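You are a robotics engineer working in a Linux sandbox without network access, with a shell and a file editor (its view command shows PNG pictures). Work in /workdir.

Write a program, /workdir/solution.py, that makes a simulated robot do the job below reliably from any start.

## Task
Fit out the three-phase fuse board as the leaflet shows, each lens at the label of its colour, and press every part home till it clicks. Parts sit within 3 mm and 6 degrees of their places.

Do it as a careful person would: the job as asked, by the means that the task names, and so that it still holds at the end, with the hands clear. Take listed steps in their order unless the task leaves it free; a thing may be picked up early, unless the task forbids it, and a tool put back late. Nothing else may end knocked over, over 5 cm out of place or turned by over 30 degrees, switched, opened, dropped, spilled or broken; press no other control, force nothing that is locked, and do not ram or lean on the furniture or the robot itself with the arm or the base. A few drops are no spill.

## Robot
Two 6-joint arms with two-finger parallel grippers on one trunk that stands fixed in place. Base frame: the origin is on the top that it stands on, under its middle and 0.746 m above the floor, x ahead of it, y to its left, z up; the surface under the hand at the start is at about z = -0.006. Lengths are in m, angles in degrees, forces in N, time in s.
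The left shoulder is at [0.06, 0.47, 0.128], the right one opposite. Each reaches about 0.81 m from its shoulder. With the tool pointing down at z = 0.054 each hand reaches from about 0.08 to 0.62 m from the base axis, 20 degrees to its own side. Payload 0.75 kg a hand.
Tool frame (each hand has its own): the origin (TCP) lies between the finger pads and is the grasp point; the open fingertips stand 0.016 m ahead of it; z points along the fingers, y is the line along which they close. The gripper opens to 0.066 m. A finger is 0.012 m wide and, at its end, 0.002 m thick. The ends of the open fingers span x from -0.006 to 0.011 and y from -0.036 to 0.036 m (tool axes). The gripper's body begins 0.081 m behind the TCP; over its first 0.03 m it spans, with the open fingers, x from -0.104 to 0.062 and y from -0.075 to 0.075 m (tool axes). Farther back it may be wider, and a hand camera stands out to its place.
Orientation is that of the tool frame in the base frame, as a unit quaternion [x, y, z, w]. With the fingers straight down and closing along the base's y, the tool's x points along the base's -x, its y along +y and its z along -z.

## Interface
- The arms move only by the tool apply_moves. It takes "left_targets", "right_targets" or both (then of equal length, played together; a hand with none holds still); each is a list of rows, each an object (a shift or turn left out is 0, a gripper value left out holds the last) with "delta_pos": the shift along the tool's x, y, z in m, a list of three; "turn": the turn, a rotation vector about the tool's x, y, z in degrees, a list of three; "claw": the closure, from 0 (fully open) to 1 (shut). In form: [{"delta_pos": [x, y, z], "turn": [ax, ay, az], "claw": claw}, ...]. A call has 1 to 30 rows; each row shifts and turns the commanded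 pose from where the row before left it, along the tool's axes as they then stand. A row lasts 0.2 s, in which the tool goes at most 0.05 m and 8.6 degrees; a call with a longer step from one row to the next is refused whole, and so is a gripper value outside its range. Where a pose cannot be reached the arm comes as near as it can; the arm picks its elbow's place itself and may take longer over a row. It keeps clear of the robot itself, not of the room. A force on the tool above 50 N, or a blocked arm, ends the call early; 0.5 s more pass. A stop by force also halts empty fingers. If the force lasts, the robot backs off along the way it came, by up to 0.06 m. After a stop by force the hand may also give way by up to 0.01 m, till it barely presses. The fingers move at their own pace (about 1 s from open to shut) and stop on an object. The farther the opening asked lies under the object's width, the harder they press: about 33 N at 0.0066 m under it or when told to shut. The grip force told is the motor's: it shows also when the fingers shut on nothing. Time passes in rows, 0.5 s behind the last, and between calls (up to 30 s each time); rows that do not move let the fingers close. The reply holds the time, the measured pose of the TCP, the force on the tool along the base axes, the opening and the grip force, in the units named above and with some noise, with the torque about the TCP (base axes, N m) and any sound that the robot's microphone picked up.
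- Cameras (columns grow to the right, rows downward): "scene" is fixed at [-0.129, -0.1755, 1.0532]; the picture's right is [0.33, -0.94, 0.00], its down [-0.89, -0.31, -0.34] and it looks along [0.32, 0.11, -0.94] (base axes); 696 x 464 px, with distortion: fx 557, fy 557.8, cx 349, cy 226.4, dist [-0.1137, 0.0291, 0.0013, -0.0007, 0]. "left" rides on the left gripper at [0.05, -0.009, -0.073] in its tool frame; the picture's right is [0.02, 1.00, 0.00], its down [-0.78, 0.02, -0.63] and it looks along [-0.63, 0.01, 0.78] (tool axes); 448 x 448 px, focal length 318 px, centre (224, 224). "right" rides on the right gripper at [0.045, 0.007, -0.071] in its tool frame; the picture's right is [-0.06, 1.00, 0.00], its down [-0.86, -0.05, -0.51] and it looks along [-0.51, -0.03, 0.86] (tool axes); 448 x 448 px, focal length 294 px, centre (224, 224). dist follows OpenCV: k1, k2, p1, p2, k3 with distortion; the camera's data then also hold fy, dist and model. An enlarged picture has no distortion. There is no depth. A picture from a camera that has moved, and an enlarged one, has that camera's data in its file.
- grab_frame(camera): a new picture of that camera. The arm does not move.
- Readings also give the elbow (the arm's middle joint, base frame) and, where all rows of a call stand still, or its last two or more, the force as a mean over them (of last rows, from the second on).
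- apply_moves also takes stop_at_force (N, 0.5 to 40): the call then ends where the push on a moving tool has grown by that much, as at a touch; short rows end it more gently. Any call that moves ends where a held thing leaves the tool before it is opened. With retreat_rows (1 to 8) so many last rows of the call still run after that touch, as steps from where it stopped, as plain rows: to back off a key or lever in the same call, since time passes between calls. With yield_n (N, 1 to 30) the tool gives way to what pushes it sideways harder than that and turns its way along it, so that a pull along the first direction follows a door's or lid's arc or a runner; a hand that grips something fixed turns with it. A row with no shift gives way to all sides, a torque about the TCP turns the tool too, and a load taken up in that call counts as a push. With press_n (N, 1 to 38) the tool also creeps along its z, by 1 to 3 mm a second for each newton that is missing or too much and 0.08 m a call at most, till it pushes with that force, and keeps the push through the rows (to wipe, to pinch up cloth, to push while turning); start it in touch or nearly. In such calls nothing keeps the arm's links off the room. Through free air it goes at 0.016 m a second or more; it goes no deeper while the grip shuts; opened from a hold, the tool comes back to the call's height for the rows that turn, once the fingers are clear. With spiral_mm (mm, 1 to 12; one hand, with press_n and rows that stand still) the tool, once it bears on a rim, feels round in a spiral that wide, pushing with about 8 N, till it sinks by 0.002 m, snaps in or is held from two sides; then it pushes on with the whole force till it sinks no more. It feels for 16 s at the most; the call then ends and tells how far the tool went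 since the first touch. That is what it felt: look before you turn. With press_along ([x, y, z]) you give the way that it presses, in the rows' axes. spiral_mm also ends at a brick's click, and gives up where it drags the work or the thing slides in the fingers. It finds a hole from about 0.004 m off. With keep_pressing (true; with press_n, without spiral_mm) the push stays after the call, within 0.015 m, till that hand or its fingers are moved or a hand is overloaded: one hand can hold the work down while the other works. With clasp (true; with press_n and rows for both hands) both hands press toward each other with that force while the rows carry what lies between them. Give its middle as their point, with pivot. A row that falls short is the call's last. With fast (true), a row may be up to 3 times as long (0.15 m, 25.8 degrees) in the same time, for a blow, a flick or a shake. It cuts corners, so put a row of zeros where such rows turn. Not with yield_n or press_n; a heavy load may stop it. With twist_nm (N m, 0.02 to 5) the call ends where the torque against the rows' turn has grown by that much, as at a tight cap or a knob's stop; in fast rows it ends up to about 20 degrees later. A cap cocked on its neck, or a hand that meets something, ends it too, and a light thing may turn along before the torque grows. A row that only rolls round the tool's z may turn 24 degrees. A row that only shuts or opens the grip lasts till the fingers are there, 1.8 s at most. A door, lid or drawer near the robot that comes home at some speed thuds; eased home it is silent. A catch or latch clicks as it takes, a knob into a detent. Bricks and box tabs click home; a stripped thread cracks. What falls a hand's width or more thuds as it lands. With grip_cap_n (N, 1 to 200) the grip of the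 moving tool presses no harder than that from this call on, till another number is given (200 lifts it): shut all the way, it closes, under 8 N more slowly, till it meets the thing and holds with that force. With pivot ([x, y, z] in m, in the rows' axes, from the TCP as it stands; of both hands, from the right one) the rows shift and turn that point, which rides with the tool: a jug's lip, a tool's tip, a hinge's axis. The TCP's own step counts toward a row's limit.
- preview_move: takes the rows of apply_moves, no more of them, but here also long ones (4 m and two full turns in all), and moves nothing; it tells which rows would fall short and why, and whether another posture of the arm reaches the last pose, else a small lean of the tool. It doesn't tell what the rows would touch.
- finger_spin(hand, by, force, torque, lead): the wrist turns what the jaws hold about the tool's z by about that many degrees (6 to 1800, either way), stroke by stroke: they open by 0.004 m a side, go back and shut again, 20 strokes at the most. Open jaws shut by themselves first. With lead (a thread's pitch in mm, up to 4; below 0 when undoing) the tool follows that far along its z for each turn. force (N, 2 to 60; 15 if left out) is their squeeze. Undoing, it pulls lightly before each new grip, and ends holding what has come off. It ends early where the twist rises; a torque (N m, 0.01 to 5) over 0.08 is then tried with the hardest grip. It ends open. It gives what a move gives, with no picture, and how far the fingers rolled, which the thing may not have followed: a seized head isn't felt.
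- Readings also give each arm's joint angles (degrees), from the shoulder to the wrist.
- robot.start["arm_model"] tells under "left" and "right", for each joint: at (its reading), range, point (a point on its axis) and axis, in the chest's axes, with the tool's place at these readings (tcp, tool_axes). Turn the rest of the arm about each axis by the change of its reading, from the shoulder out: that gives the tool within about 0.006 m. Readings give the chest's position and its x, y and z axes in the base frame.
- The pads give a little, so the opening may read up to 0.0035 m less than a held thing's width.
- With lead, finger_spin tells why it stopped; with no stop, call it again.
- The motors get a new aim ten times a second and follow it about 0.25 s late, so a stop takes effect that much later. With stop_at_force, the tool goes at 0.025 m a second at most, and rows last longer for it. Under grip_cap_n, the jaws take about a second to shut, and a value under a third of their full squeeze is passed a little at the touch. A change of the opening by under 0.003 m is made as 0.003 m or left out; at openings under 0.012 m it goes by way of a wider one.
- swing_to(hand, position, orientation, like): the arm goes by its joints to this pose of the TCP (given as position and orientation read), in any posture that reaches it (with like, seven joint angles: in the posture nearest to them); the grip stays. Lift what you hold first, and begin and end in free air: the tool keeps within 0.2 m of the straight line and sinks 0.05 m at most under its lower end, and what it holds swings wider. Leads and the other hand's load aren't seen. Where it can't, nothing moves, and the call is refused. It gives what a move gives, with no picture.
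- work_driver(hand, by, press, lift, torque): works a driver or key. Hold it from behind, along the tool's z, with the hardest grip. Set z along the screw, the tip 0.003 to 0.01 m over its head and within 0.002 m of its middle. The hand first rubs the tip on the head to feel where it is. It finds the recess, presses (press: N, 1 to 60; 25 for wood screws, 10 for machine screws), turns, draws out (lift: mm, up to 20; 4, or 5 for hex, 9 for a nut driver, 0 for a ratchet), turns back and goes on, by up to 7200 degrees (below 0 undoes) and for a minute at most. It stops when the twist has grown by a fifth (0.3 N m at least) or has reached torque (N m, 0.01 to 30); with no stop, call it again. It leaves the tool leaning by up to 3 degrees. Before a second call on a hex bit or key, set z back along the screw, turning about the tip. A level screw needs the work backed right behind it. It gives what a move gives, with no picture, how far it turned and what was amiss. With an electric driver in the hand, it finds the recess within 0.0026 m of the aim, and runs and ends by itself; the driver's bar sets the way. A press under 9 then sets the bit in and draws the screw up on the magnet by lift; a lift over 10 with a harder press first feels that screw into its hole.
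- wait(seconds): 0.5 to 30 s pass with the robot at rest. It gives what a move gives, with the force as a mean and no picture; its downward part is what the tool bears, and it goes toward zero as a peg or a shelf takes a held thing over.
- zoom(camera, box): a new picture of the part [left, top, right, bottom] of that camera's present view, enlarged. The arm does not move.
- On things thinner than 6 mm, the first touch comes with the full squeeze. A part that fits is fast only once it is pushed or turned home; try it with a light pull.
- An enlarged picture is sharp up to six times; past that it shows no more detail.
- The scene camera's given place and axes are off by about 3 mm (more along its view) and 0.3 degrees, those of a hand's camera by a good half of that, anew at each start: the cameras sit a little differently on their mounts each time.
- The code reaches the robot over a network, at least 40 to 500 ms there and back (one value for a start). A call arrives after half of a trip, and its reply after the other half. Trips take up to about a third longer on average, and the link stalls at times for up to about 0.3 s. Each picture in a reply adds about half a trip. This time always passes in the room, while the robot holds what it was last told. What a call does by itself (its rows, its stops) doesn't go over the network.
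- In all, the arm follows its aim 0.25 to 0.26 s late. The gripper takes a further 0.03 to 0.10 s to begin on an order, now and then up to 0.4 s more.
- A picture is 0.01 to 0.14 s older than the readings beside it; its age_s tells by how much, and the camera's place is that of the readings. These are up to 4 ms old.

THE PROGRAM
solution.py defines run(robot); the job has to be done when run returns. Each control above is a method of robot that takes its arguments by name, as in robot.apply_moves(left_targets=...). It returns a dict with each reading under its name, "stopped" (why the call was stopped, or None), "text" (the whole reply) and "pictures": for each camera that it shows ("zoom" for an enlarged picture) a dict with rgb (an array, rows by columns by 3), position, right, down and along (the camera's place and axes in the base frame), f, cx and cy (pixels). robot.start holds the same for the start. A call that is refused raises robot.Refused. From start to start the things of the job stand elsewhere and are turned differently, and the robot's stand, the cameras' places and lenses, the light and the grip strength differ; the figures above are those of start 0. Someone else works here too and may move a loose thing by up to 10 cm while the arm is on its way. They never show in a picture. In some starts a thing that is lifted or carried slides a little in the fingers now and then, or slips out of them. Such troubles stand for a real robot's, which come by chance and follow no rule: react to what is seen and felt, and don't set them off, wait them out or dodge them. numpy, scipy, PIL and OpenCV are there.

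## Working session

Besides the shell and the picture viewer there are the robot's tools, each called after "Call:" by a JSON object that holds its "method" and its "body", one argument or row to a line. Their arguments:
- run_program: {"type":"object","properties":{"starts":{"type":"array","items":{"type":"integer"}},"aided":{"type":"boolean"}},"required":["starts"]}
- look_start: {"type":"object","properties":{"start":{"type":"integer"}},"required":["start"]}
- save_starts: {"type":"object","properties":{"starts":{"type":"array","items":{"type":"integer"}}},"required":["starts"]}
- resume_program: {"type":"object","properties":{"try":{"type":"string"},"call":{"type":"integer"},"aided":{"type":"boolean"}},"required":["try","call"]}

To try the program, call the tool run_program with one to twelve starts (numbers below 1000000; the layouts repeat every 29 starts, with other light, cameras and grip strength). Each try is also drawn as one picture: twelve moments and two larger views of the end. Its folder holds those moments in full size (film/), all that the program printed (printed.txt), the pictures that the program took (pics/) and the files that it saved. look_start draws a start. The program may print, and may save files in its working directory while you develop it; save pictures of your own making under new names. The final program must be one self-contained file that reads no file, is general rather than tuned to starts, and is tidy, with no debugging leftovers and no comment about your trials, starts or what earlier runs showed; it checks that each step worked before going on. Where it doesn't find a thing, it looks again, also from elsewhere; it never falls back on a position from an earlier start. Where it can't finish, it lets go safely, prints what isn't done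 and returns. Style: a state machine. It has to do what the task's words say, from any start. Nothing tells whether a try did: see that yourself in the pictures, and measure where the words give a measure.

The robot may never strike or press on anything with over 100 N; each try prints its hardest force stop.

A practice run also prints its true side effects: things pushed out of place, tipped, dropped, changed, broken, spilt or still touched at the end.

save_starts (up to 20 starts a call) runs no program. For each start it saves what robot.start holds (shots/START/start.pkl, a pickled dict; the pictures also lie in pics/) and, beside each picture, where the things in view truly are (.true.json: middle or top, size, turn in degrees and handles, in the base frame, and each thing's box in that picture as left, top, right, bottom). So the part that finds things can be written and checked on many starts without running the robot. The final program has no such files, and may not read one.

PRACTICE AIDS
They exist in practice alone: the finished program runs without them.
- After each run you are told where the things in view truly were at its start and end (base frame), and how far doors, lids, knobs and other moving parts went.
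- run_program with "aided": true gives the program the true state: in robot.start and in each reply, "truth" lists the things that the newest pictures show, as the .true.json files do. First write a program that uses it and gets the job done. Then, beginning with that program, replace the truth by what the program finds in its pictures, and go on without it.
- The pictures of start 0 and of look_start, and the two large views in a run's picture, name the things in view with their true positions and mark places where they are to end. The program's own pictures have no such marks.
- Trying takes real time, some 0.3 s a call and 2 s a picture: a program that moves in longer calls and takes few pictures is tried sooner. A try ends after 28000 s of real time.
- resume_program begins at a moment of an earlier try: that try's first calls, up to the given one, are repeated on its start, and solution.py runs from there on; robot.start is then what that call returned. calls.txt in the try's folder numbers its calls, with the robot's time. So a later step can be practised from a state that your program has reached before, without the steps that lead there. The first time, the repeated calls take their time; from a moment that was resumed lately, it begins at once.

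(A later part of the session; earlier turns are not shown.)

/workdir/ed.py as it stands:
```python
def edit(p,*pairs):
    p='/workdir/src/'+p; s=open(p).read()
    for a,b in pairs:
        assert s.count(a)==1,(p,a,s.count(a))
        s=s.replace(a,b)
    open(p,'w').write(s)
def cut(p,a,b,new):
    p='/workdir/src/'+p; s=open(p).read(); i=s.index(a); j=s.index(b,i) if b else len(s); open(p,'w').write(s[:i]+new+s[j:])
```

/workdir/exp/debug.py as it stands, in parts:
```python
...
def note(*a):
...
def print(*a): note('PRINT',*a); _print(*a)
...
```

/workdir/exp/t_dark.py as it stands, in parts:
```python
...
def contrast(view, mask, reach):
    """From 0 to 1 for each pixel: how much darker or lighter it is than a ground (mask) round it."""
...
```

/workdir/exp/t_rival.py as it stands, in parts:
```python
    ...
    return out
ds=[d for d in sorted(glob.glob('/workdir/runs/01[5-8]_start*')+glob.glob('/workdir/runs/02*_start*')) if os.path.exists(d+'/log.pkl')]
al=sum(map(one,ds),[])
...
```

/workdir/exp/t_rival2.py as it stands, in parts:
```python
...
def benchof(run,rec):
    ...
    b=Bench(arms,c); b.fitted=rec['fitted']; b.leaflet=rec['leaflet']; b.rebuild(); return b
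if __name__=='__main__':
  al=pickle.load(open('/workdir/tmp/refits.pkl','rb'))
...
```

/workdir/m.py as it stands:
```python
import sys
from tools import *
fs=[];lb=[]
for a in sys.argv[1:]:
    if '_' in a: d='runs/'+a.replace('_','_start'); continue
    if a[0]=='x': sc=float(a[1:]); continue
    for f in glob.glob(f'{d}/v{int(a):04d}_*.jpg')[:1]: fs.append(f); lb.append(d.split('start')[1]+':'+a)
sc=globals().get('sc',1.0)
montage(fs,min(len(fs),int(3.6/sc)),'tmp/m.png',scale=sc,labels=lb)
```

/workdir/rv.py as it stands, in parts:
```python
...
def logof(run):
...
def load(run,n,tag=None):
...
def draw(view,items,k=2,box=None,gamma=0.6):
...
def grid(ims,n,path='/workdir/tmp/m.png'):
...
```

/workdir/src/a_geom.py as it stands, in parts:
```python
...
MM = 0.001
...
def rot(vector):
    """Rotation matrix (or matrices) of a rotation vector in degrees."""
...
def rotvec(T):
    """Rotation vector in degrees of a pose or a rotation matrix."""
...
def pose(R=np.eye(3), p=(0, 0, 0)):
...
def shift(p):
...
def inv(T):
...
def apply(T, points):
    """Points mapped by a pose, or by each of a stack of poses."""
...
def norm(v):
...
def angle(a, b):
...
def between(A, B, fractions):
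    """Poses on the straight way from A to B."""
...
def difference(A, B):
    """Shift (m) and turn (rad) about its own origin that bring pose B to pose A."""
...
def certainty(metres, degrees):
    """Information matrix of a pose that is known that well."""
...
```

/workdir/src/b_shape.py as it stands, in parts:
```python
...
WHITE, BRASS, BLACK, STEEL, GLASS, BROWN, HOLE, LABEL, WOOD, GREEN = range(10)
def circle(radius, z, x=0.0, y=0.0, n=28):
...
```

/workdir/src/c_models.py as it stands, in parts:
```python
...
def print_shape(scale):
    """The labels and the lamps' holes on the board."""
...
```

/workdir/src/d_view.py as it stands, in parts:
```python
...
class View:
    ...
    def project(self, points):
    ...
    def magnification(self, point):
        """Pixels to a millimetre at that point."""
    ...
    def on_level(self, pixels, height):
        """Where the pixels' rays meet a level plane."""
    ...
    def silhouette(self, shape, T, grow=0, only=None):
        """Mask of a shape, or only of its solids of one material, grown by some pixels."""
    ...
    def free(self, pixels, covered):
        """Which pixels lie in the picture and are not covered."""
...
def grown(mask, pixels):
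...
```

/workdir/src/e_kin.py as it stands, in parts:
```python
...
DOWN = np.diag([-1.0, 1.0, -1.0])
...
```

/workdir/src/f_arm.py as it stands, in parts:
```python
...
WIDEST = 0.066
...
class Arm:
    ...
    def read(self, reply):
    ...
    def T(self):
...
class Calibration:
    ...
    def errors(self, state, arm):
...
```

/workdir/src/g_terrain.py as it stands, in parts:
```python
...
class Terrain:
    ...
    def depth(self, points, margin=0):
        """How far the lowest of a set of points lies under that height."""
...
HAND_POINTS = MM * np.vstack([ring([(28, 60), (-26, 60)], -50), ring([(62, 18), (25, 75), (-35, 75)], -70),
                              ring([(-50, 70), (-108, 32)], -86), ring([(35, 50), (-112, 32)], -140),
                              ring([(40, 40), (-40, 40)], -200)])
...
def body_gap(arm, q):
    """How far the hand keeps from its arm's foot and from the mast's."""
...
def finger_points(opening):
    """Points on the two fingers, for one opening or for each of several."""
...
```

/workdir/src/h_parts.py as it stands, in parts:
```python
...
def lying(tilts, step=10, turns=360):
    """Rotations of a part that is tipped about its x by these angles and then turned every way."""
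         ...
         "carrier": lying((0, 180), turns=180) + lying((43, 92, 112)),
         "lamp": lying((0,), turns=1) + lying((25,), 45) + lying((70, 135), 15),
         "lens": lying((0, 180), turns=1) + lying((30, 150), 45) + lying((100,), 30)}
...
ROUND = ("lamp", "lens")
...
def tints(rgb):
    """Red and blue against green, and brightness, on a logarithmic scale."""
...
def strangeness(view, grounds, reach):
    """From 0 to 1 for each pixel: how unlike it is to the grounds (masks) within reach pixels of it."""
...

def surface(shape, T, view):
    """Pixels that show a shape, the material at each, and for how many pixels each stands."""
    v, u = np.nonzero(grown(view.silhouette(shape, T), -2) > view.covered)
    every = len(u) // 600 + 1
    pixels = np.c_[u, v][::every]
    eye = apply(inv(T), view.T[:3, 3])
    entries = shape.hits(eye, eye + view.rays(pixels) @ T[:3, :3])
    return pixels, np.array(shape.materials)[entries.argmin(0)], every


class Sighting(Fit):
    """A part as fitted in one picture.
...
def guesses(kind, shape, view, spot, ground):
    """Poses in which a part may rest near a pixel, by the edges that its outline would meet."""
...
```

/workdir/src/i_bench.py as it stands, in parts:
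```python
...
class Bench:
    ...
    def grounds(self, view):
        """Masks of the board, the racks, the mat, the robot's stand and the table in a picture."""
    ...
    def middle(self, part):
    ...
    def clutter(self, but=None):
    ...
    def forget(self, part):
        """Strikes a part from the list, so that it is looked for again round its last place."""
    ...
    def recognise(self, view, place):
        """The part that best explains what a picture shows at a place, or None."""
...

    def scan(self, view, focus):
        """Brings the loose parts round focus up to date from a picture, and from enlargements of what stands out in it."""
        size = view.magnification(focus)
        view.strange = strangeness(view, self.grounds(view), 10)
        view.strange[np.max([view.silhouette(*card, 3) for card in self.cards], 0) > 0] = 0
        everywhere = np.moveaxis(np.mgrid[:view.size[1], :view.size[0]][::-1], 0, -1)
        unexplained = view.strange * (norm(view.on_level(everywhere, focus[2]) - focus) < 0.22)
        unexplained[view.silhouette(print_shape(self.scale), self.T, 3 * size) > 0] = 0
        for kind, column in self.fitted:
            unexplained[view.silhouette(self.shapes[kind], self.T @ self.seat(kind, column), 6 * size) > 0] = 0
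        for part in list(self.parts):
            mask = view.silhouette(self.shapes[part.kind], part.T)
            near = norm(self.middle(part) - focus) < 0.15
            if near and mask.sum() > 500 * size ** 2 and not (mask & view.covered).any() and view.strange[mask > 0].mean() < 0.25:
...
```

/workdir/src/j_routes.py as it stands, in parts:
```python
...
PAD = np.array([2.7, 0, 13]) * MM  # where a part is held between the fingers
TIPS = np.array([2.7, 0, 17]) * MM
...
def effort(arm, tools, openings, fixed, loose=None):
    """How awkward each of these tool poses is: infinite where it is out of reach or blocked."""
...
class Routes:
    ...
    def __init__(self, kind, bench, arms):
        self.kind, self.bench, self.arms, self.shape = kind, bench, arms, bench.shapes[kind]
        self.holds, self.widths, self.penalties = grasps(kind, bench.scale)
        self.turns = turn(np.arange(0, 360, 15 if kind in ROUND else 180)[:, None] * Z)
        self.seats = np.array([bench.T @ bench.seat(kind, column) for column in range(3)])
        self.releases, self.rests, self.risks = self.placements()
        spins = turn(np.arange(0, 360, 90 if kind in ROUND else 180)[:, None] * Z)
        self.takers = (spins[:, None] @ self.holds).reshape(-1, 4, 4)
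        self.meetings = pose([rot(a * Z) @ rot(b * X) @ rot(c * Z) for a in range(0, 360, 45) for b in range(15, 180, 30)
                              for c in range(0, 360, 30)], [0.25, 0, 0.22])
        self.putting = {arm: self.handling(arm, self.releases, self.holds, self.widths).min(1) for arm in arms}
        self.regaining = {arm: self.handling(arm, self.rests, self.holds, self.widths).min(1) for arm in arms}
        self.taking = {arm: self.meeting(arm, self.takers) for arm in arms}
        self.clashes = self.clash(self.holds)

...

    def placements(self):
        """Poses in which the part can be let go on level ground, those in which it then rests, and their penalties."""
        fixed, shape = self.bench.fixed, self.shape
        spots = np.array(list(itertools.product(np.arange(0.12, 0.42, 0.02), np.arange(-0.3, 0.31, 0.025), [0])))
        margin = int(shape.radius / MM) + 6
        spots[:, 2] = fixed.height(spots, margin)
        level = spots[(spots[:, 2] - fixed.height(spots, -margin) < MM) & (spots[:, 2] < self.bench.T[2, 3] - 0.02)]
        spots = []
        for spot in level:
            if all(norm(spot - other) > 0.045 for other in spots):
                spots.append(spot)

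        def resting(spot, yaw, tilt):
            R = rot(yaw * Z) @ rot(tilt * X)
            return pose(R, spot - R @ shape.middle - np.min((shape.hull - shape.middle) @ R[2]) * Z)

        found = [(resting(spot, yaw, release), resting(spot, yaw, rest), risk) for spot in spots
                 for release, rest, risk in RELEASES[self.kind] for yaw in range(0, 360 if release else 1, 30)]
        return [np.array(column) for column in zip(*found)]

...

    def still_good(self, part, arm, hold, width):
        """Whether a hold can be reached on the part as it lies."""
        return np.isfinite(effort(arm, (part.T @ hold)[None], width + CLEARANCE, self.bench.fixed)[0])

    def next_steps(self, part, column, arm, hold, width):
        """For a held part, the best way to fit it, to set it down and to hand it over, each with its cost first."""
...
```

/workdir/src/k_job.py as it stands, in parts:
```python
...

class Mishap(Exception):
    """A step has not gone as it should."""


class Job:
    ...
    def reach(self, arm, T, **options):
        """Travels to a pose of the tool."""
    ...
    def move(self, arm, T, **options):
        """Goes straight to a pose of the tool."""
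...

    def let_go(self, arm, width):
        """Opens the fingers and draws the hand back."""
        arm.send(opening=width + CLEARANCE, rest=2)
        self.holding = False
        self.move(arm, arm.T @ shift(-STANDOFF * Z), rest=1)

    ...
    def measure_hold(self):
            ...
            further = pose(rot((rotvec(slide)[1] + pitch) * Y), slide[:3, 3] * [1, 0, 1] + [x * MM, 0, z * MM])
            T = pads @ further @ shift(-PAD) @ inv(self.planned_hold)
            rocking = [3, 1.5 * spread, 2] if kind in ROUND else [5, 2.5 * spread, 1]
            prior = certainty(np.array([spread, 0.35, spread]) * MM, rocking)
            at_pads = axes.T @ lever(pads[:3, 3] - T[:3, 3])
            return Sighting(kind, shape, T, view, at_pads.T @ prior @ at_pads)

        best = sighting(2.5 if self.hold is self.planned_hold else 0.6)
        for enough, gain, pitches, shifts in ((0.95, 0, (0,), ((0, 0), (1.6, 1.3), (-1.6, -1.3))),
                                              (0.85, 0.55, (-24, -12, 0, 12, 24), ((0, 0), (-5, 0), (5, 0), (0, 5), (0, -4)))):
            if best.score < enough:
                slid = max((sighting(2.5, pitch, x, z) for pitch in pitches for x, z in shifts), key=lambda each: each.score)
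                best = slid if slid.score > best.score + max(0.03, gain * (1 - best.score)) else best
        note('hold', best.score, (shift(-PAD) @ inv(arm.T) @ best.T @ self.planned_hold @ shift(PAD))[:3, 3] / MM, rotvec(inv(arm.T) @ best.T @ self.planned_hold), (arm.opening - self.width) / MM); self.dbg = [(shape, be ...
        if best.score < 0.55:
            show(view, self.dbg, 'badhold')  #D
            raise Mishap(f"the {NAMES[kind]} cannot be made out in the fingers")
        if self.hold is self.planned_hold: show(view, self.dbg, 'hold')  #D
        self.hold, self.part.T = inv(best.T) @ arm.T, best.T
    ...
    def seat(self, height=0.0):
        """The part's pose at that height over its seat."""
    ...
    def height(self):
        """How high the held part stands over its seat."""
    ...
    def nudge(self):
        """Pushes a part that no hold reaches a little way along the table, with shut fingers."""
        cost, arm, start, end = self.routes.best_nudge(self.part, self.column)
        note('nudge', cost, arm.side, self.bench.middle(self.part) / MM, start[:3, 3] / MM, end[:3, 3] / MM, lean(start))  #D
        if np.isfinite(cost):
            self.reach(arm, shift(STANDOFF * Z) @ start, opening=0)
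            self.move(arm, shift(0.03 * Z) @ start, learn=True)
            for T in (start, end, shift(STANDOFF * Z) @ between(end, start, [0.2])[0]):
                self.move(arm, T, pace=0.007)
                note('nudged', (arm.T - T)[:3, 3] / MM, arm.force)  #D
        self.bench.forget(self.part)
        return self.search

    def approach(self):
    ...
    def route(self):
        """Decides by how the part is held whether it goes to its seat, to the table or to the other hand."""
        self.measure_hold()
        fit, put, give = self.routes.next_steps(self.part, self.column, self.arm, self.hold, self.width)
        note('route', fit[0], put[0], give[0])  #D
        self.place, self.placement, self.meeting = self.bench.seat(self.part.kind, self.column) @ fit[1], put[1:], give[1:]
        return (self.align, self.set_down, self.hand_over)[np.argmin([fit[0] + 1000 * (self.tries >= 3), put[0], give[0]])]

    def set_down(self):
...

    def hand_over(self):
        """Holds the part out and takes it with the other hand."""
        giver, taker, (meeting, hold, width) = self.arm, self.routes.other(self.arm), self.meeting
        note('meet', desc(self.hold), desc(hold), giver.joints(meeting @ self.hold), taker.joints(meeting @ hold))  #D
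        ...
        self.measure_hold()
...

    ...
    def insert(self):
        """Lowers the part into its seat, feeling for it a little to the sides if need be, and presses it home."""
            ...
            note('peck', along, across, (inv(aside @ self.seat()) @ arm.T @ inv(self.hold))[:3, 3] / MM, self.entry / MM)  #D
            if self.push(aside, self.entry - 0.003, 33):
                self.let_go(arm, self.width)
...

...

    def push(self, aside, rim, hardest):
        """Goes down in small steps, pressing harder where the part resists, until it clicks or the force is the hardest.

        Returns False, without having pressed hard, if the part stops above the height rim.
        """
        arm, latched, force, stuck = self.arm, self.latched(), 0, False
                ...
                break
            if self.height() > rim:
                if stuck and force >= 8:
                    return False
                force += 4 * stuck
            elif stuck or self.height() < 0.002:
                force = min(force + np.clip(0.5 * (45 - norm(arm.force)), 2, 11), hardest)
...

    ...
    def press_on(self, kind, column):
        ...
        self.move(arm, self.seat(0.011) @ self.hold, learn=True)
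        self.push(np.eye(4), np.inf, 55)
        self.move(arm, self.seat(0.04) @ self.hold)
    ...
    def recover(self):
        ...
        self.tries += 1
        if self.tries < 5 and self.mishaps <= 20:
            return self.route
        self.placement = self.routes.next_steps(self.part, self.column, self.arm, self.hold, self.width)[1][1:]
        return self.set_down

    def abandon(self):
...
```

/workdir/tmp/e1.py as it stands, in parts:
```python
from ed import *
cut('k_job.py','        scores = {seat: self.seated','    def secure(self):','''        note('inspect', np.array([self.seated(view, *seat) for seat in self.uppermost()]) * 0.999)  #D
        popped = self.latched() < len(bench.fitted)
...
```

```bash
cd /workdir && cat > exp/t_stall.py <<'EOF'
import glob,re,collections,numpy as np
n=0
for f in sorted(glob.glob('/workdir/runs/01[6-8]*/log.txt')+glob.glob('/workdir/runs/02*/log.txt')):
    L=open(f).read().split('\n'); kind=None
    for i,l in enumerate(L):
        if l.startswith('  choose'): kind=l.split()[1]
        if l.startswith('  peck') and kind=='lamp':
            entry=float(l.split()[-1]); hs=[];j=i+1; snap=False
            h0=float(re.findall(r'\[([^\]]*)\]',l)[0].split()[2])
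            while L[j].startswith(('  push','  [')):
                if L[j].startswith('  push'):
                    g=re.findall(r'\[([^\]]*)\]',L[j]); hs.append((float(L[j].split()[1]),float(g[1].split()[2]),round(np.hypot(*map(float,g[1].split()[:2])),1)))
                elif 'snap' in L[j]: snap=True
                j+=1
            n+=1
            H=[h0]+[h[1] for h in hs]
            if any(a-b<1.2 and 12<b<=entry-3 for a,b in zip(H,H[1:])): print(f.split('/')[-2],i,entry,snap,[(a,b,float(c)) for a,b,c in hs])
print(n)
EOF
python3 exp/t_stall.py; python3 exp/t_stuck.py | grep -E "^[a-z]|side"
```

```text
017_start53 167 23.1 False [(0.0, 20.2, 0.4), (0.0, 19.2, 0.4), (11.0, 9.1, 6.3), (11.0, 8.7, 6.0), (22.0, -2.3, 7.8)]
017_start54 291 23.3 False [(0.0, 20.4, 0.2), (0.0, 20.0, 0.3), (11.0, 9.9, 3.9), (11.0, 9.6, 3.8), (22.0, 8.5, 4.5)]
018_start63 275 23.1 True [(0.0, 22.3, 0.6), (0.0, 20.9, 0.9), (0.0, 19.8, 0.8), (11.0, 11.5, 0.7), (11.0, 1.7, 0.6), (22.0, 0.39, 0.8)]
020_start77 376 23.6 True [(0.0, 23.0, 1.1), (0.0, 21.4, 1.8), (0.0, 20.5, 1.6), (11.0, 11.0, 1.8), (11.0, 2.2, 1.4), (11.0, 1.4, 1.6)]
021_start77 189 23.4 True [(0.0, 20.9, 1.1), (0.0, 19.9, 0.5), (11.0, 16.6, 1.3), (11.0, 2.4, 1.4), (11.0, 1.6, 0.9)]
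021_start82 168 23.1 False [(0.0, 20.3, 1.1), (0.0, 20.1, 0.6), (11.0, 16.1, 5.1), (11.0, 13.9, 5.6), (11.0, 13.7, 5.3), (22.0, 12.8, 6.2), (31.7, 10.9, 7.5), (31.7, 8.0, 9.0), (31.7, 7.4, 9.5), (33.0, 7.0, 9.7)]
021_start83 196 23.3 False [(0.0, 20.7, 2.0), (0.0, 19.7, 0.8), (11.0, 19.2, 1.5), (22.0, 11.0, 13.1), (22.0, 10.5, 13.3), (31.0, 7.9, 15.5)]
130
base 161
  side [(np.float64(2.4), False), (np.float64(2.6), False), (np.float64(2.6), False), (np.float64(3.0), True), (np.float64(3.1), True), (np.float64(3.1), True), (np.float64(3.3), True), (np.float64(3.6), True), (np.float64(3.8), True), (np.float64(3.9), True)]
lamp 130
  side [(np.float64(2.3), True), (np.float64(2.6), True), (np.float64(3.6), True), (np.float64(4.2), False), (np.float64(4.5), False), (np.float64(4.6), False), (np.float64(4.8), True), (np.float64(7.8), False), (np.float64(9.7), False), (np.float64(15.5), False)]
carrier 145
  side [(np.float64(2.3), False), (np.float64(2.4), False), (np.float64(2.4), False), (np.float64(2.4), True), (np.float64(2.5), False), (np.float64(2.5), True), (np.float64(2.7), False), (np.float64(2.9), False), (np.float64(2.9), False), (np.float64(3.0), True)]
lens 132
  side [(np.float64(2.3), True), (np.float64(2.3), True), (np.float64(2.6), True), (np.float64(2.8), False), (np.float64(2.8), False), (np.float64(2.8), False), (np.float64(4.0), False), (np.float64(4.2), False), (np.float64(4.4), False), (np.float64(7.7), False)]
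```

```bash
cd /workdir && cat src/a_geom.py | sed -n 1,95p; python3 - <<'EOF'
import glob,re,numpy as np
A=[]
for f in sorted(glob.glob('/workdir/runs/01[6-8]*/log.txt')+glob.glob('/workdir/runs/02*/log.txt')):
    L=open(f).read().split('\n')
    for i,l in enumerate(L):
        if l.startswith('  at '):
            g=re.findall(r'\[([^\]]*)\]',l); p=np.array(g[0].split(),float); F=np.array(g[2].split(),float)
            A.append((p[2],np.hypot(*p[:2]),np.linalg.norm(F),f.split('/')[-2],i,L[i+1][:30],L[i+2][:40]))
A.sort(); print(len(A))
for a in A[:16]: print(np.round(a[:3],1),*a[3:])
print(np.percentile([a[2] for a in A],[50,90,99,100]),np.percentile([a[1] for a in A],[50,90,99,100]))
EOF
```

```text
"""Fits out the three-phase fuse board: bases, lamp bodies, carriers, lenses."""
import itertools

import cv2
import numpy as np
from scipy.spatial import ConvexHull
from scipy.spatial.transform import Rotation

MM = 0.001
X, Y, Z = np.eye(3)


# ---------------------------------------------------------------- poses

def rot(vector):
    """Rotation matrix (or matrices) of a rotation vector in degrees."""
    vector = np.array(vector, float)
    return Rotation.from_rotvec(vector.reshape(-1, 3), degrees=True).as_matrix().reshape(vector.shape + (3,))


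def rotvec(T):
    """Rotation vector in degrees of a pose or a rotation matrix."""
    return Rotation.from_matrix(T[..., :3, :3]).as_rotvec(degrees=True)


def pose(R=np.eye(3), p=(0, 0, 0)):
    R, p = np.asarray(R, float), np.asarray(p, float)
    T = np.zeros(np.broadcast_shapes(R.shape[:-2], p.shape[:-1]) + (4, 4))
    T[..., :3, :3], T[..., :3, 3], T[..., 3, 3] = R, p, 1
    return T


def shift(p):
    return pose(p=p)


def turn(vector):
    return pose(rot(vector))


def inv(T):
    return np.linalg.inv(T)


def apply(T, points):
    """Points mapped by a pose, or by each of a stack of poses."""
    moved = np.asarray(points) @ np.swapaxes(T[..., :3, :3], -1, -2)
    return moved + (T[..., None, :3, 3] if np.ndim(points) > 1 else T[..., :3, 3])


def norm(v):
    return np.linalg.norm(v, axis=-1)


def unit(v):
    return v / np.maximum(norm(v), 1e-12)[..., None]


def angle(a, b):
    return np.degrees(np.arccos(np.clip(np.sum(unit(a) * unit(b), -1), -1, 1)))


def lever(offset):
    """Maps a body's shift and turn to those of its point that lies at that offset."""
    return np.block([[np.eye(3), np.cross(offset, np.eye(3))], [np.zeros((3, 3)), np.eye(3)]])


def between(A, B, fractions):
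    """Poses on the straight way from A to B."""
    f = np.asarray(fractions, float)[:, None]
    return pose(A[:3, :3] @ rot(f * rotvec(inv(A) @ B)), A[:3, 3] + f * (B[:3, 3] - A[:3, 3]))


def difference(A, B):
    """Shift (m) and turn (rad) about its own origin that bring pose B to pose A."""
    return np.r_[A[:3, 3] - B[:3, 3], np.radians(rotvec(A[:3, :3] @ B[:3, :3].T))]


def nudged(T, step):
    """The pose T after a shift and turn as difference() gives them."""
    return pose(rot(np.degrees(step[3:])) @ T[:3, :3], T[:3, 3] + step[:3])


def aligning(a, b):
    """The least rotation that turns direction a into direction b."""
    axis = np.cross(a, b)
    if norm(axis) < 1e-9:
        axis = np.cross(a, [0.3, 0.5, 0.8])
    return rot(unit(axis) * angle(a, b))


def certainty(metres, degrees):
    """Information matrix of a pose that is known that well."""
    sigma = np.r_[np.broadcast_to(metres, 3), np.radians(np.broadcast_to(degrees, 3))]
    return np.diag(sigma ** -2.0)
678
[-12.9  19.4  15.7] 017_start51 141 141 t210 STATE search   search [0.32 0.10 0.01] 0 7.6
[-10.7   1.   48.7] 021_start78 475   [ 436 apply_moves ['stopped  437 t607 STATE search
[-6.8  5.9 11.9] 021_start80 143 142 t192 STATE search   search [0.34 0.10 0.01] 0 8.34
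[-4.7  7.5 10.6] 021_start80 154 153 t209 STATE search   search [0.32 0.16 0.01] 0 7.04
[-4.4  2.  10.1] 016_start45 233   closed 38.9 39.0   [ 246 apply_moves ['stopped in row 6 (
[-3.7  3.5 10. ] 017_start51 153   closed 34.9 35.2 153 t228 STATE route
[-3.3  0.9 23.1] 017_start55 184   closed 33.1 34.1 186 t246 STATE route
[-3.2  1.2 18.2] 021_start75 142   closed 35.0 35.7 140 t268 STATE route
[-3.2  1.5 10.5] 021_start84 120   closed 33.3 34.0 115 t170 STATE route
[-3.1  0.5 20. ] 021_start78 494   closed 30.0 31.3 454 t628 STATE route
[-3.   0.1 16.5] 017_start55 276   closed 34.6 35.6 267 t346 STATE route
[-3.   0.5 13.3] 016_start45 502   closed 54.0 55.2 495 t671 STATE route
[-2.9  0.6 11. ] 021_start80 225   closed 35.7 36.8 223 t300 STATE route
[-2.9  0.6 18.5] 017_start46 248   closed 36.3 37.4 240 t433 STATE route
[-2.8  0.4 13.1] 017_start46 109   closed 41.7 42.1 108 t207 STATE route
[-2.8  0.4 13.6] 021_start75 128   closed 42.0 42.1 126 t238 STATE route
[ 4.16413256 11.85430676 19.34904686 48.68110516] [ 0.72790795  1.47648231  3.03367061 19.35458602]
```

```bash
cd /workdir && grep -n "its limit" runs/021_start75/log.txt | cut -c1-80; n=$(grep -n "its limit" runs/021_start75/log.txt | head -1 | cut -d: -f1); sed -n "$((n-8)),$((n+6))p" runs/021_start75/log.txt | cut -c1-160; echo; sed -n 468,482p runs/021_start78/log.txt | cut -c1-160
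```

```text
120:  [ 115 apply_moves ['stopped in row 4 (left hand): the force on the tool pa
  board 0.94 1081.8 [1.1 1.2 -1.6] [0.13 -0.19 0.16]
  verify base True 0.96
110 t209 STATE choose
  choose base 2 27.8 left [0.20 0.39 0.02] tilt 1.15 y(-20,11)p41 lean 41.1
110 t209 STATE approach
  refit 1 220.1 0.86 [-0.08 0.52 -0.29] [-0.06 0.71 0.51] 0.48
112 t213 STATE grasp
  pre [0.4 -0.0 -20.4]
  [ 115 apply_moves ['stopped in row 4 (left hand): the force on the tool passed its limit at 56 N (the readings are from after the stop); the commanded pose is
  PRINT grasp: the left arm was stopped
115 t219 STATE recover
119 t225 STATE choose
  choose base 2 31.1 left [0.20 0.39 0.02] tilt 0.45 y(-20,11)p32 lean 32.0
119 t225 STATE approach
  refit 1 234.0 0.77 [-0.6 -1.3 0.0] [-0.80 0.47 0.09] 0.62

  PRINT grasp: the right arm was stopped
426 t592 STATE recover
430 t597 STATE choose
  choose lens 1 42.9 right [0.22 -0.48 0.01] tilt 1.41 y(0,8)p30 lean 29.7
430 t597 STATE approach
  refit 0.99 63.2 1 [0.9 1.1 -0.1] [-0.21 0.67 -0.00] 1.79
432 t601 STATE grasp
  pre [-0.8 -1.0 -20.3]
  at [-0.8 -0.6 -10.7] [0.11 0.12 -0.05] [2.0 13.6 46.7]
  [ 436 apply_moves ['stopped in row 1 (right hand): the force on the tool passed its limit at 55 N (the readings are from after the stop); the commanded pose i
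437 t607 STATE search
  search [0.22 -0.50 0.01] 1 3.44
  recognise lens 0.64 1 64.5 1 [0.22 -0.48 0.01]
  recognise lens 0.19 0.05 -74.4 1 [0.19 -0.63 0.01]
  recognise lens 98.7 0.21 -46.9 1 [0.21 -0.59 0.01]
```

```bash
cd /workdir && sed -n 455,468p runs/021_start78/log.txt | cut -c1-160; sed -n 482,497p runs/021_start78/log.txt | cut -c1-160; grep -n "def stand_shape" -A14 src/c_models.py; ls runs/021_start78/v04[23]*; python3 m.py 021_78 421 433
```

```text
413 t577 STATE approach
  refit 1 63.4 1 [-0.28 -0.30 -0.42] [-0.09 -0.06 -0.07] 1.2
415 t579 STATE grasp
  pre [-0.2 0.2 -21.4]
  [ 418 apply_moves ["right hand out of reach, approached as far as the arm can: row 3 (row 3: the arm would meet the robot's body; short by 0.005 m and 0.0 deg
  PRINT grasp: the right arm was stopped
418 t583 STATE recover
422 t588 STATE choose
  choose lens 1 23.2 right [0.22 -0.49 0.01] tilt 1 y(0,11)p0 lean 1
422 t588 STATE approach
  refit 0.98 64.3 1 [0.13 0.88 0.11] [0.4 -2.0 0.0] 0.35
424 t590 STATE grasp
  [ 426 apply_moves ["right hand out of reach, approached as far as the arm can: row 3 (row 3: the arm would meet the robot's body; short by 0.005 m and 0.0 deg
  PRINT grasp: the right arm was stopped
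  recognise lens 98.7 0.21 -46.9 1 [0.21 -0.59 0.01]
  recognise carrier 7.29 0.25 -39.1 1 [0.37 -0.40 0.05]
  recognise carrier 1.01 0.16 -82.9 1 [0.25 -0.67 0.01]
445 t611 STATE choose
  choose lens 1 6.2 right [0.22 -0.49 0.02] tilt 0.64 y(0,11)p15 lean 15.2
445 t611 STATE approach
  refit 1 61.5 1 [-0.4 1.4 -5.5] [0.17 0.37 -0.03] 0
447 t618 STATE choose
  choose lens 1 39.0 right [0.22 -0.48 0.01] tilt 0.73 y(0,11)p15 lean 15.7
447 t618 STATE approach
  refit 1 64.5 1 [0.12 0.33 -0.60] [0.14 0.06 0.03] 0
449 t621 STATE grasp
  pre [-0.8 -0.8 -21.0]
  at [-0.3 -0.4 -3.1] [-0.07 0.03 0.15] [2.4 5.7 19.0]
  closed 30.0 31.3
454 t628 STATE route
80:def stand_shape(shoulders):
81-    """The arms' feet and the camera mast between them, from the table up."""
82-    solids = [(lathe([(58, 0), (58, 30)]), BLACK), (lathe([(25, 0), (25, 300)]), BLACK)]
83-    for x, y, _ in np.array(shoulders) / MM:
84-        solids += [(block(330, 220, 0, 12, x - 60, y), BLACK), (lathe([(95, 0), (90, 25)], x, y), BLACK),
85-                   (lathe([(62, 0), (55, 170)], x, y), BLACK)]
86-    return Shape(solids, spacing=100)
87-
88-
89-TABLE = Shape([(block(780, 1380, -1, 0, -10), WOOD)], spacing=100)
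90-WALLS = Shape([(block(200, 1800, 0, 900, 490), WHITE)] + [(block(1200, 200, 0, 900, 0, 830 * k), WHITE) for k in SIDES],
91-              spacing=100)
92-
93-
94-# ---------------------------------------------------------------- the gripper (mm, tool frame)
runs/021_start78/v0424_refit.jpg
runs/021_start78/v0432_refit.jpgTraceback (most recent call last):
  File "/workdir/m.py", line 9, in <module>
    montage(fs,min(len(fs),int(3.6/sc)),'tmp/m.png',scale=sc,labels=lb)
    ~~~~~~~^^^^^^^^^^^^^^^^^^^^^^^^^^^^^^^^^^^^^^^^^^^^^^^^^^^^^^^^^^^^
  File "/workdir/tools.py", line 12, in montage
    h=max(i.shape[0] for i in ims); w=max(i.shape[1] for i in ims)
ValueError: max() iterable argument is empty
```

```bash
cd /workdir && cat m.py; python3 - <<'EOF'
import sys; sys.path.insert(0,'/workdir'); sys.path.insert(0,'/workdir/exp')
from t_rival2 import *
ims=[]
for run,n,m in (('021_78',432,435),('021_75',112,115)):
    v,rec=load(run,n,'refit'); d,L=logof(run); b=benchof(run,rec)
    ims.append(draw(v,[(b.stand,shift(b.table[2,3]*Z))],k=1.5))
    name,kw,r=L['log'][m-1]
    side='left' if 'left_targets' in kw else 'right'
    arm=[a for a in b.calibration.arms if a.side==side][0]; arm.errors=b.calibration.errors(b.calibration.state,arm); arm.read(r)
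    print(run,side,r['text'][:400]); print(arm.T[:3,3],arm.q,arm.force,r[side+'_torque'],'table',b.table[2,3])
    fp=apply(arm.T,finger_points(arm.opening)); hp=apply(arm.T,HAND_POINTS)
    print('finger depth',b.fixed.depth(fp)/MM,'hand',b.fixed.depth(hp,12)/MM,'gap',body_gap(arm,arm.q)/MM, 'lowest',fp[fp[:,2].argmin()])
    F=arm.force; M=np.array(r[side+'_torque']); print('lever in tool',arm.T[:3,:3].T@np.cross(F,M)/(F@F)/MM, arm.T[:3,:3].T@F)
grid(ims,2)
EOF
```

```text
import sys
from tools import *
fs=[];lb=[]
for a in sys.argv[1:]:
    if '_' in a: d='runs/'+a.replace('_','_start'); continue
    if a[0]=='x': sc=float(a[1:]); continue
    for f in glob.glob(f'{d}/v{int(a):04d}_*.jpg')[:1]: fs.append(f); lb.append(d.split('start')[1]+':'+a)
sc=globals().get('sc',1.0)
montage(fs,min(len(fs),int(3.6/sc)),'tmp/m.png',scale=sc,labels=lb)
021_78 right clock: 604.6
left_position: [0.2497, 0.4682, 0.2284]
left_orientation: [0.002, 1.0, -0.002, 0.002]
left_force: [0.2, -0.7, -4.6]
left_torque: [0.07, -0.13, -0.09]
left_opening: 0.0594
left_gripper_force: 0.1
left_joint angles: [0.3, -32.4, 0.0, 119.6, 0.2, 92.7, 0.0]
left_elbow: [-0.0509, 0.4711, 0.413]
right_position: [0.2272, -0.4773, 0.0272]
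right_orientation: [-0.5, 0.819, -0.148, -0.239]
righ
[ 0.23 -0.47  0.02] [ 22.38  -2.41 143.95 -22.68  66.1  -26.02] [ 2.  13.6 46.7] [0.46, 1.38, -0.47] table -0.0025536224944936944
finger depth -0.7899414998571753 hand -32.70806845823565 gap 2.8071107718096697 lowest [ 0.21 -0.47  0.01]
lever in tool [ 5.24 30.66  4.17] [ 12.53   4.23 -46.85]
021_75 left clock: 218.8
left_position: [0.2126, 0.3904, 0.0541]
left_orientation: [-0.304, 0.881, 0.33, 0.149]
left_force: [-2.4, -0.3, 5.4]
left_torque: [-0.32, -0.09, -0.06]
left_opening: 0.0522
left_gripper_force: 0.1
left_joint angles: [56.7, 0.0, 0.0, 139.1, -25.4, 77.8, 108.6]
left_elbow: [0.0929, 0.4202, 0.4279]
right_position: [0.2495, -0.4695, 0.2279]
right_orientation: [0.001, 1.0, -0.001, -0.001]

[0.22 0.38 0.05] [ -56.75   -0.08  139.14   25.47   77.81 -108.66] [-2.4 -0.3  5.4] [-0.32, -0.09, -0.06] table -0.004211425527366988
finger depth -1.3969536322263783 hand -25.81628293418 gap 17.943937970326616 lowest [0.23 0.37 0.02]
lever in tool [ 11.4  -40.67 -35.97] [-0.45  3.84 -4.48]
```

View /workdir/tmp/m.png

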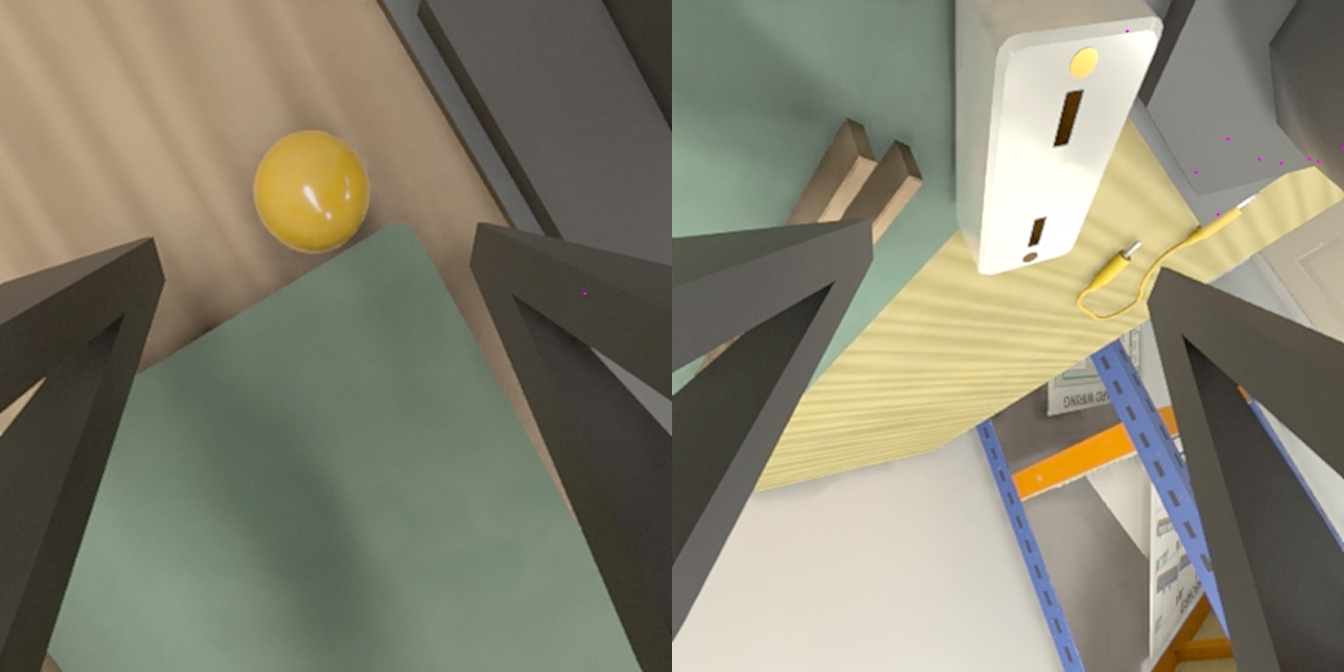

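```bash
cd /workdir && PYTHONPATH=. python3 - <<'EOF'
from ed import *
edit('k_job.py',
('''    def let_go(self, arm, width):''','''    def feel_to(self, arm, T):
        """Goes to a pose of the tool in short steps; returns whether it got there without meeting anything."""
        steps = int(norm(difference(T, arm.T)[:3]) / 0.008) + 1
        for each in between(arm.T, T, np.arange(1, steps + 1) / steps):
            self.move(arm, each, pace=0.004)
            note('feel', (inv(each) @ arm.T)[:3, 3] / MM, arm.force)  #D
            if norm(difference(each, arm.T)[:3]) > 0.006 or norm(arm.force) > 27:
                return False
        return True

    def let_go(self, arm, width):'''),
('''        self.move(arm, T, pace=0.007)
        note('at', (inv(T) @ arm.T)[:3, 3] / MM, rotvec(inv(T) @ arm.T), arm.force)  #D
        if norm(difference(T, arm.T)[:3]) > 0.006:
            return False
''','''        if not self.feel_to(arm, T):
            note('blocked', (inv(T) @ arm.T)[:3, 3] / MM, arm.force)  #D
            return False
        note('at', (inv(T) @ arm.T)[:3, 3] / MM, rotvec(inv(T) @ arm.T), arm.force)  #D
'''),
('''        for enough, gain, pitches, shifts in ((0.95, 0, (0,), ((0, 0), (1.6, 1.3), (-1.6, -1.3))),
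                                              (0.85, 0.55, (-24, -12, 0, 12, 24), ((0, 0), (-5, 0), (5, 0), (0, 5), (0, -4)))):
''','''        for enough, gain, pitches, shifts in SLIDES:
'''),
('''

class Mishap(''','''# Ever wider searches for a part in the fingers: the score that spares the search, the share of the missing score
# that a find must gain, and the turns (degrees) and shifts (mm) that are tried.
SLIPS = ((0, 0), (-5, 0), (5, 0), (0, 5), (0, -4))
SLIDES = ((0.95, 0, (0,), ((0, 0), (1.6, 1.3), (-1.6, -1.3))), (0.85, 0.55, range(-24, 25, 12), SLIPS),
          (0.65, 0.55, range(40, 321, 20), SLIPS))


class Mishap('''),
('''        return (self.align, self.set_down, self.hand_over)[np.argmin([fit[0] + 1000 * (self.tries >= 3), put[0], give[0]])]
''','''        costs = {self.align: fit[0] + 1000 * (self.tries >= 3), self.set_down: put[0], self.hand_over: give[0],
                 self.put_away: 2000}
        return min(costs, key=costs.get)
'''),
('''    def hand_over(self):''','''    def put_away(self):
        """Lowers the part onto free ground, however it sits in the fingers, and lets it go."""
        arm, T = self.arm, self.routes.best_drop(self.part, self.arm)
        note('put away', T[:3, 3] / MM)  #D
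        self.reach(arm, shift(0.07 * Z) @ T)
        self.feel_to(arm, T)
        self.part.T = arm.T @ shift(PAD)
        self.bench.forget(self.part)
        self.move(arm, arm.T)
        self.let_go(arm, arm.opening)
        return self.search

    def hand_over(self):'''),
('''            if self.push(aside, self.entry - 0.003, 33):''','''            if self.push(aside, 33, rim=self.entry - 0.003, snug=0.012):'''),
('''    def push(self, aside, rim, hardest):''','''    def push(self, aside, hardest, rim=np.inf, snug=np.inf):'''),
('''        Returns False, without having pressed hard, if the part stops above the height rim.
''','''        Returns False if the part stops above the height rim, jams above the height snug or strays from its seat.
'''),
('''            if self.height() > rim:
                if stuck and force >= 8:
                    return False
                force += 4 * stuck
''','''            if norm((arm.T @ inv(self.hold) - self.seat())[:2, 3]) > 0.008:
                return False
            if self.height() > rim:
                if stuck and force >= 8:
                    return False
                force += 4 * stuck
            elif self.height() > snug:
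                if stuck and step > 0.003:
                    return False
                stuck, force = False, 0
'''),
('''        self.push(np.eye(4), np.inf, 55)''','''        self.push(np.eye(4), 55)'''),
('''        if self.tries < 5 and self.mishaps <= 20:
            return self.route
        self.placement = self.routes.next_steps(self.part, self.column, self.arm, self.hold, self.width)[1][1:]
        return self.set_down
''','''        return self.route if self.tries < 5 and self.mishaps <= 20 else self.put_away
'''),
)
edit('j_routes.py',
('''        self.releases, self.rests, self.risks = self.placements()
''','''        self.spots = self.level_spots()
        self.releases, self.rests, self.risks = self.placements()
'''),
('''    def placements(self):
        """Poses in which the part can be let go on level ground, those in which it then rests, and their penalties."""
        fixed, shape = self.bench.fixed, self.shape
        spots = np.array(list(itertools.product(np.arange(0.12, 0.42, 0.02), np.arange(-0.3, 0.31, 0.025), [0])))
        margin = int(shape.radius / MM) + 6
''','''    def level_spots(self):
        """Places on level ground that have room for the part."""
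        fixed, margin = self.bench.fixed, int(self.shape.radius / MM) + 6
        spots = np.array(list(itertools.product(np.arange(0.12, 0.42, 0.02), np.arange(-0.3, 0.31, 0.025), [0])))
'''),
('''                spots.append(spot)

        def resting''','''                spots.append(spot)
        return np.array(spots)

    def placements(self):
        """Poses in which the part can be let go on level ground, those in which it then rests, and their penalties."""
        shape = self.shape

        def resting'''),
('''risk) for spot in spots
''','''risk) for spot in self.spots
'''),
('''    def still_good(self''','''    def best_drop(self, part, arm):
        """The tool's pose, with the fingertips just over free ground, in which to let go of a part that has no route."""
        tools = pose(rot(np.arange(0, 360, 30)[:, None, None] * Z) @ DOWN, self.spots + 0.003 * Z) @ shift(-TIPS)
        costs = effort(arm, tools, WIDEST, self.bench.fixed) + 30 * norm(self.spots - 0.25 * X)
        for shape, T in self.bench.clutter(but=part):
            costs += 100 * np.exp(-(norm(self.spots - apply(T, shape.middle)) / 0.07) ** 2)
        return tools.reshape(-1, 4, 4)[costs.argmin()]

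    def still_good(self'''))
edit('h_parts.py',
('''def surface(shape, T, view):''','''def contrast(view, ground, reach):
    """From 0 to 1 for each pixel of a ground (a mask): how much darker or lighter it is than the ground round it."""
    light = tints(view.rgb)[..., 2]
    usual = shown = ((ground > 0) & (view.covered == 0)).astype(np.float32)
    for _ in range(4):
        off = np.abs(light - cv2.GaussianBlur(light * usual, (0, 0), reach) / (cv2.GaussianBlur(usual, (0, 0), reach) + 1e-6))
        usual = shown / (1 + (off / 0.1) ** 2)
    return np.clip((off - 0.12) / 0.12, 0, 1) * shown


def surface(shape, T, view):'''),
('''lying((25,), 45) + lying((70, 135), 15)''','''lying((25,), 45) + lying((48,), 20) + lying((70, 135), 15)'''))
edit('i_bench.py',
('''        view.strange = strangeness(view, self.grounds(view), 10)
        view.strange[np.max([view.silhouette(*card, 3) for card in self.cards], 0) > 0] = 0
''','''        view.strange = self.outstanding(view, size)
'''),
('''    def scan(self, view, focus):''','''    def outstanding(self, view, size):
        """From 0 to 1 for each pixel: how far it stands out from what should be there; size is in pixels per mm."""
        bare = view.silhouette(self.board, self.T, -3 * size, only=BROWN)
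        for kind, column in self.fitted:
            bare[view.silhouette(self.shapes[kind], self.T @ self.seat(kind, column), 4 * size) > 0] = 0
        strange = np.maximum(strangeness(view, self.grounds(view), 10), contrast(view, bare, 20 * size))
        return strange * (np.max([view.silhouette(*card, 3) for card in self.cards], 0) == 0)

    def scan(self, view, focus):'''))
EOF
cat > exp/t_dark2.py <<'EOF'
import sys; sys.path.insert(0,'/workdir'); sys.path.insert(0,'/workdir/exp')
from t_rival2 import *
run='021_83'; d,L=logof(run); ims=[]
lamp=np.array([0.386,0.05,0.064])
for rec in L['views']:
    if rec['tag']!='scan' or rec['n']<190: continue
    v,rec=load(run,rec['n'],'scan'); p=v.project(lamp)
    if not v.free(p[None],v.covered)[0]: continue
    b=benchof(run,rec); size=v.magnification(lamp)
    v.strange=b.outstanding(v,size)
    u=v.strange.copy(); u[v.silhouette(print_shape(b.scale),b.T,3*size)>0]=0
    for k,cc in b.fitted: u[v.silhouette(b.shapes[k],b.T@b.seat(k,cc),6*size)>0]=0
    bl=cv2.GaussianBlur(u,(0,0),6*size); m=np.zeros_like(v.covered); cv2.circle(m,tuple(p.astype(int).tolist()),int(20*size),1,-1)
    vv,uu=np.unravel_index((bl*m).argmax(),bl.shape)
    ray=v.on_level([uu,vv],b.table[2,3]+np.arange(0.12,0.009,-0.002)[:,None]); place=ray[np.argmax(ray[:,2]<b.fixed.height(ray)+0.014)]
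    spot, around = v.project(place), b.fixed.height(place + circle(0.014, 0, n=24), 4)
    out=[]
    for kind,shape in b.shapes.items():
        for T in guesses(kind,shape,v,spot,np.percentile(around,25)):
            s=Sighting(kind,shape,T,v,certainty([0.01,0.01,0.006],3 if kind in ROUND else 8)); out.append(s)
    out.sort(key=lambda s:-s.evidence)
    print(rec['n'],size,bl[vv,uu],[(s.kind,int(angle(s.T[:3,2],Z)),round(float(s.score),2),round(float(s.support),2),int(s.evidence),(b.middle(s)/MM).astype(int)) for s in out[:3]])
    ims.append(draw(v,[(b.shapes[out[0].kind],out[0].T)],k=4,box=(p,50)))
grid(ims,4)
EOF
python3 exp/t_dark2.py; grep -n "lamp" runs/021_start83/printed.txt | head; ls runs/021_start83 | grep -v "^v0"
```

```text
194 1.0891650394030288 0.60417444 [('lamp', 45, 0.82, 0.82, 137, array([385,  50,  64])), ('lamp', 25, 0.69, 0.69, 97, array([386,  48,  70])), ('lamp', 24, 0.68, 0.68, 91, array([384,  50,  68]))]
254 1.2011561618682371 0.7698484 [('lamp', 46, 0.9, 0.9, 174, array([385,  49,  63])), ('lamp', 26, 0.77, 0.77, 152, array([386,  48,  67])), ('lamp', 25, 0.71, 0.71, 115, array([387,  45,  72]))]
262 1.118599661121058 0.7591006 [('lamp', 47, 0.88, 0.88, 214, array([384,  48,  66])), ('lamp', 25, 0.73, 0.73, 127, array([382,  47,  69])), ('lamp', 49, 0.73, 0.73, 112, array([384,  44,  69]))]
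270 1.0144259669951974 0.8371777 [('lamp', 46, 0.82, 0.82, 195, array([383,  46,  67])), ('lamp', 46, 0.83, 0.83, 177, array([383,  44,  68])), ('lamp', 25, 0.66, 0.66, 96, array([379,  35,  73]))]
1:Not fitted (counted from the left): lamp body 2, fuse carrier 1, fuse carrier 2, fuse carrier 3, lens 1, lens 2, lens 3
calls.txt
film
film.png
log.pkl
log.txt
pics
printed.txt
solution.py
```

View /workdir/tmp/m.png

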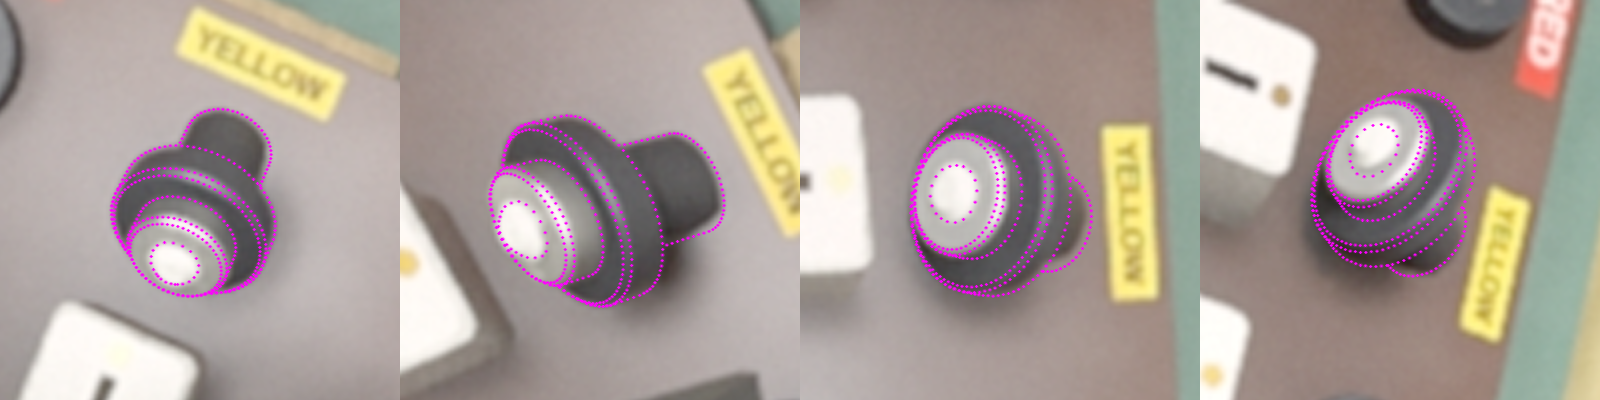

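```bash
cd /workdir && cat > exp/t_dark3.py <<'EOF'
import sys; sys.path.insert(0,'/workdir'); sys.path.insert(0,'/workdir/exp')
from t_rival2 import *
from multiprocessing import Pool
def job(dd):
    run=os.path.basename(dd).replace('_start','_'); res=[]; n=0
    if not os.path.exists(dd+'/log.pkl'): return 0,[]
    d,L=logof(run)
    for rec in L['views']:
        if rec['tag']!='scan': continue
        v,rec=load(run,rec['n'],'scan'); b=benchof(run,rec); size=min(v.magnification(b.T[:3,3]),1.2); n+=1
        if size<=0: continue
        old=strangeness(v,b.grounds(v),10); v.strange=b.outstanding(v,size)
        pk=[]
        for u in (old.copy(),v.strange.copy()):
            u[v.silhouette(print_shape(b.scale),b.T,3*size)>0]=0
            for k,cc in b.fitted: u[v.silhouette(b.shapes[k],b.T@b.seat(k,cc),6*size)>0]=0
            pk.append(cv2.GaussianBlur(u,(0,0),6*size))
        new=pk[1]*(pk[1]>=0.55)*(grown((pk[0]>=0.55).astype(np.uint8),15)==0)
        if new.max()>0:
            vv,uu=np.unravel_index(new.argmax(),new.shape)
            ray=v.on_level([uu,vv],b.table[2,3]+np.arange(0.12,0.009,-0.002)[:,None]); place=ray[np.argmax(ray[:,2]<b.fixed.height(ray)+0.014)]
            r=b.recognise(v,place)
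            res.append((run,rec['n'],round(float(new.max()),2),(r.kind,round(float(r.score),2),int(r.evidence)) if r else None))
    return n,res
if __name__=='__main__':
    out=Pool(4).map(job,sorted(glob.glob('/workdir/runs/01[78]_*')+glob.glob('/workdir/runs/02[01]_*')))
    print(sum(o[0] for o in out))
    for o in out:
        for r in o[1]: print(r)
EOF
OMP_NUM_THREADS=1 timeout 550 python3 exp/t_dark3.py
```

```text
261
('017_46', 41, 0.84, None)
('017_46', 182, 0.58, None)
('017_51', 44, 0.6, None)
('017_52', 44, 0.95, None)
('017_53', 43, 0.55, None)
('017_53', 352, 0.62, None)
('017_55', 39, 0.7, None)
('017_55', 48, 0.58, None)
('017_56', 46, 0.59, None)
('017_57', 408, 0.56, None)
('017_60', 42, 0.64, None)
('017_61', 45, 0.61, None)
('018_62', 41, 0.61, None)
('018_62', 417, 0.65, None)
('018_64', 56, 0.55, None)
('018_64', 302, 0.66, None)
('018_65', 44, 0.59, None)
('018_65', 212, 0.57, None)
('020_75', 41, 0.68, None)
('020_77', 200, 0.59, ('base', 0.71, 95))
('020_77', 211, 0.58, None)
('020_77', 230, 0.78, None)
('020_77', 258, 0.57, None)
('020_77', 445, 0.61, None)
('021_75', 41, 0.62, None)
('021_75', 49, 0.58, None)
('021_77', 49, 0.57, None)
('021_78', 45, 0.65, None)
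('021_78', 440, 0.58, None)
('021_79', 37, 0.55, None)
('021_80', 47, 0.57, None)
('021_80', 155, 0.64, None)
('021_82', 173, 0.81, ('lamp', 0.75, 138))
('021_83', 41, 0.63, None)
('021_83', 194, 0.65, ('lamp', 0.82, 117))
('021_83', 247, 0.65, None)
('021_83', 251, 0.56, None)
('021_83', 254, 0.82, ('lamp', 0.9, 154))
('021_83', 262, 0.77, ('lamp', 0.87, 193))
('021_83', 270, 0.85, ('lamp', 0.82, 175))
('021_83', 276, 0.67, None)
('021_84', 41, 0.91, None)
('021_85', 48, 0.57, None)
('021_85', 73, 0.56, None)
('021_85', 138, 0.56, None)
```

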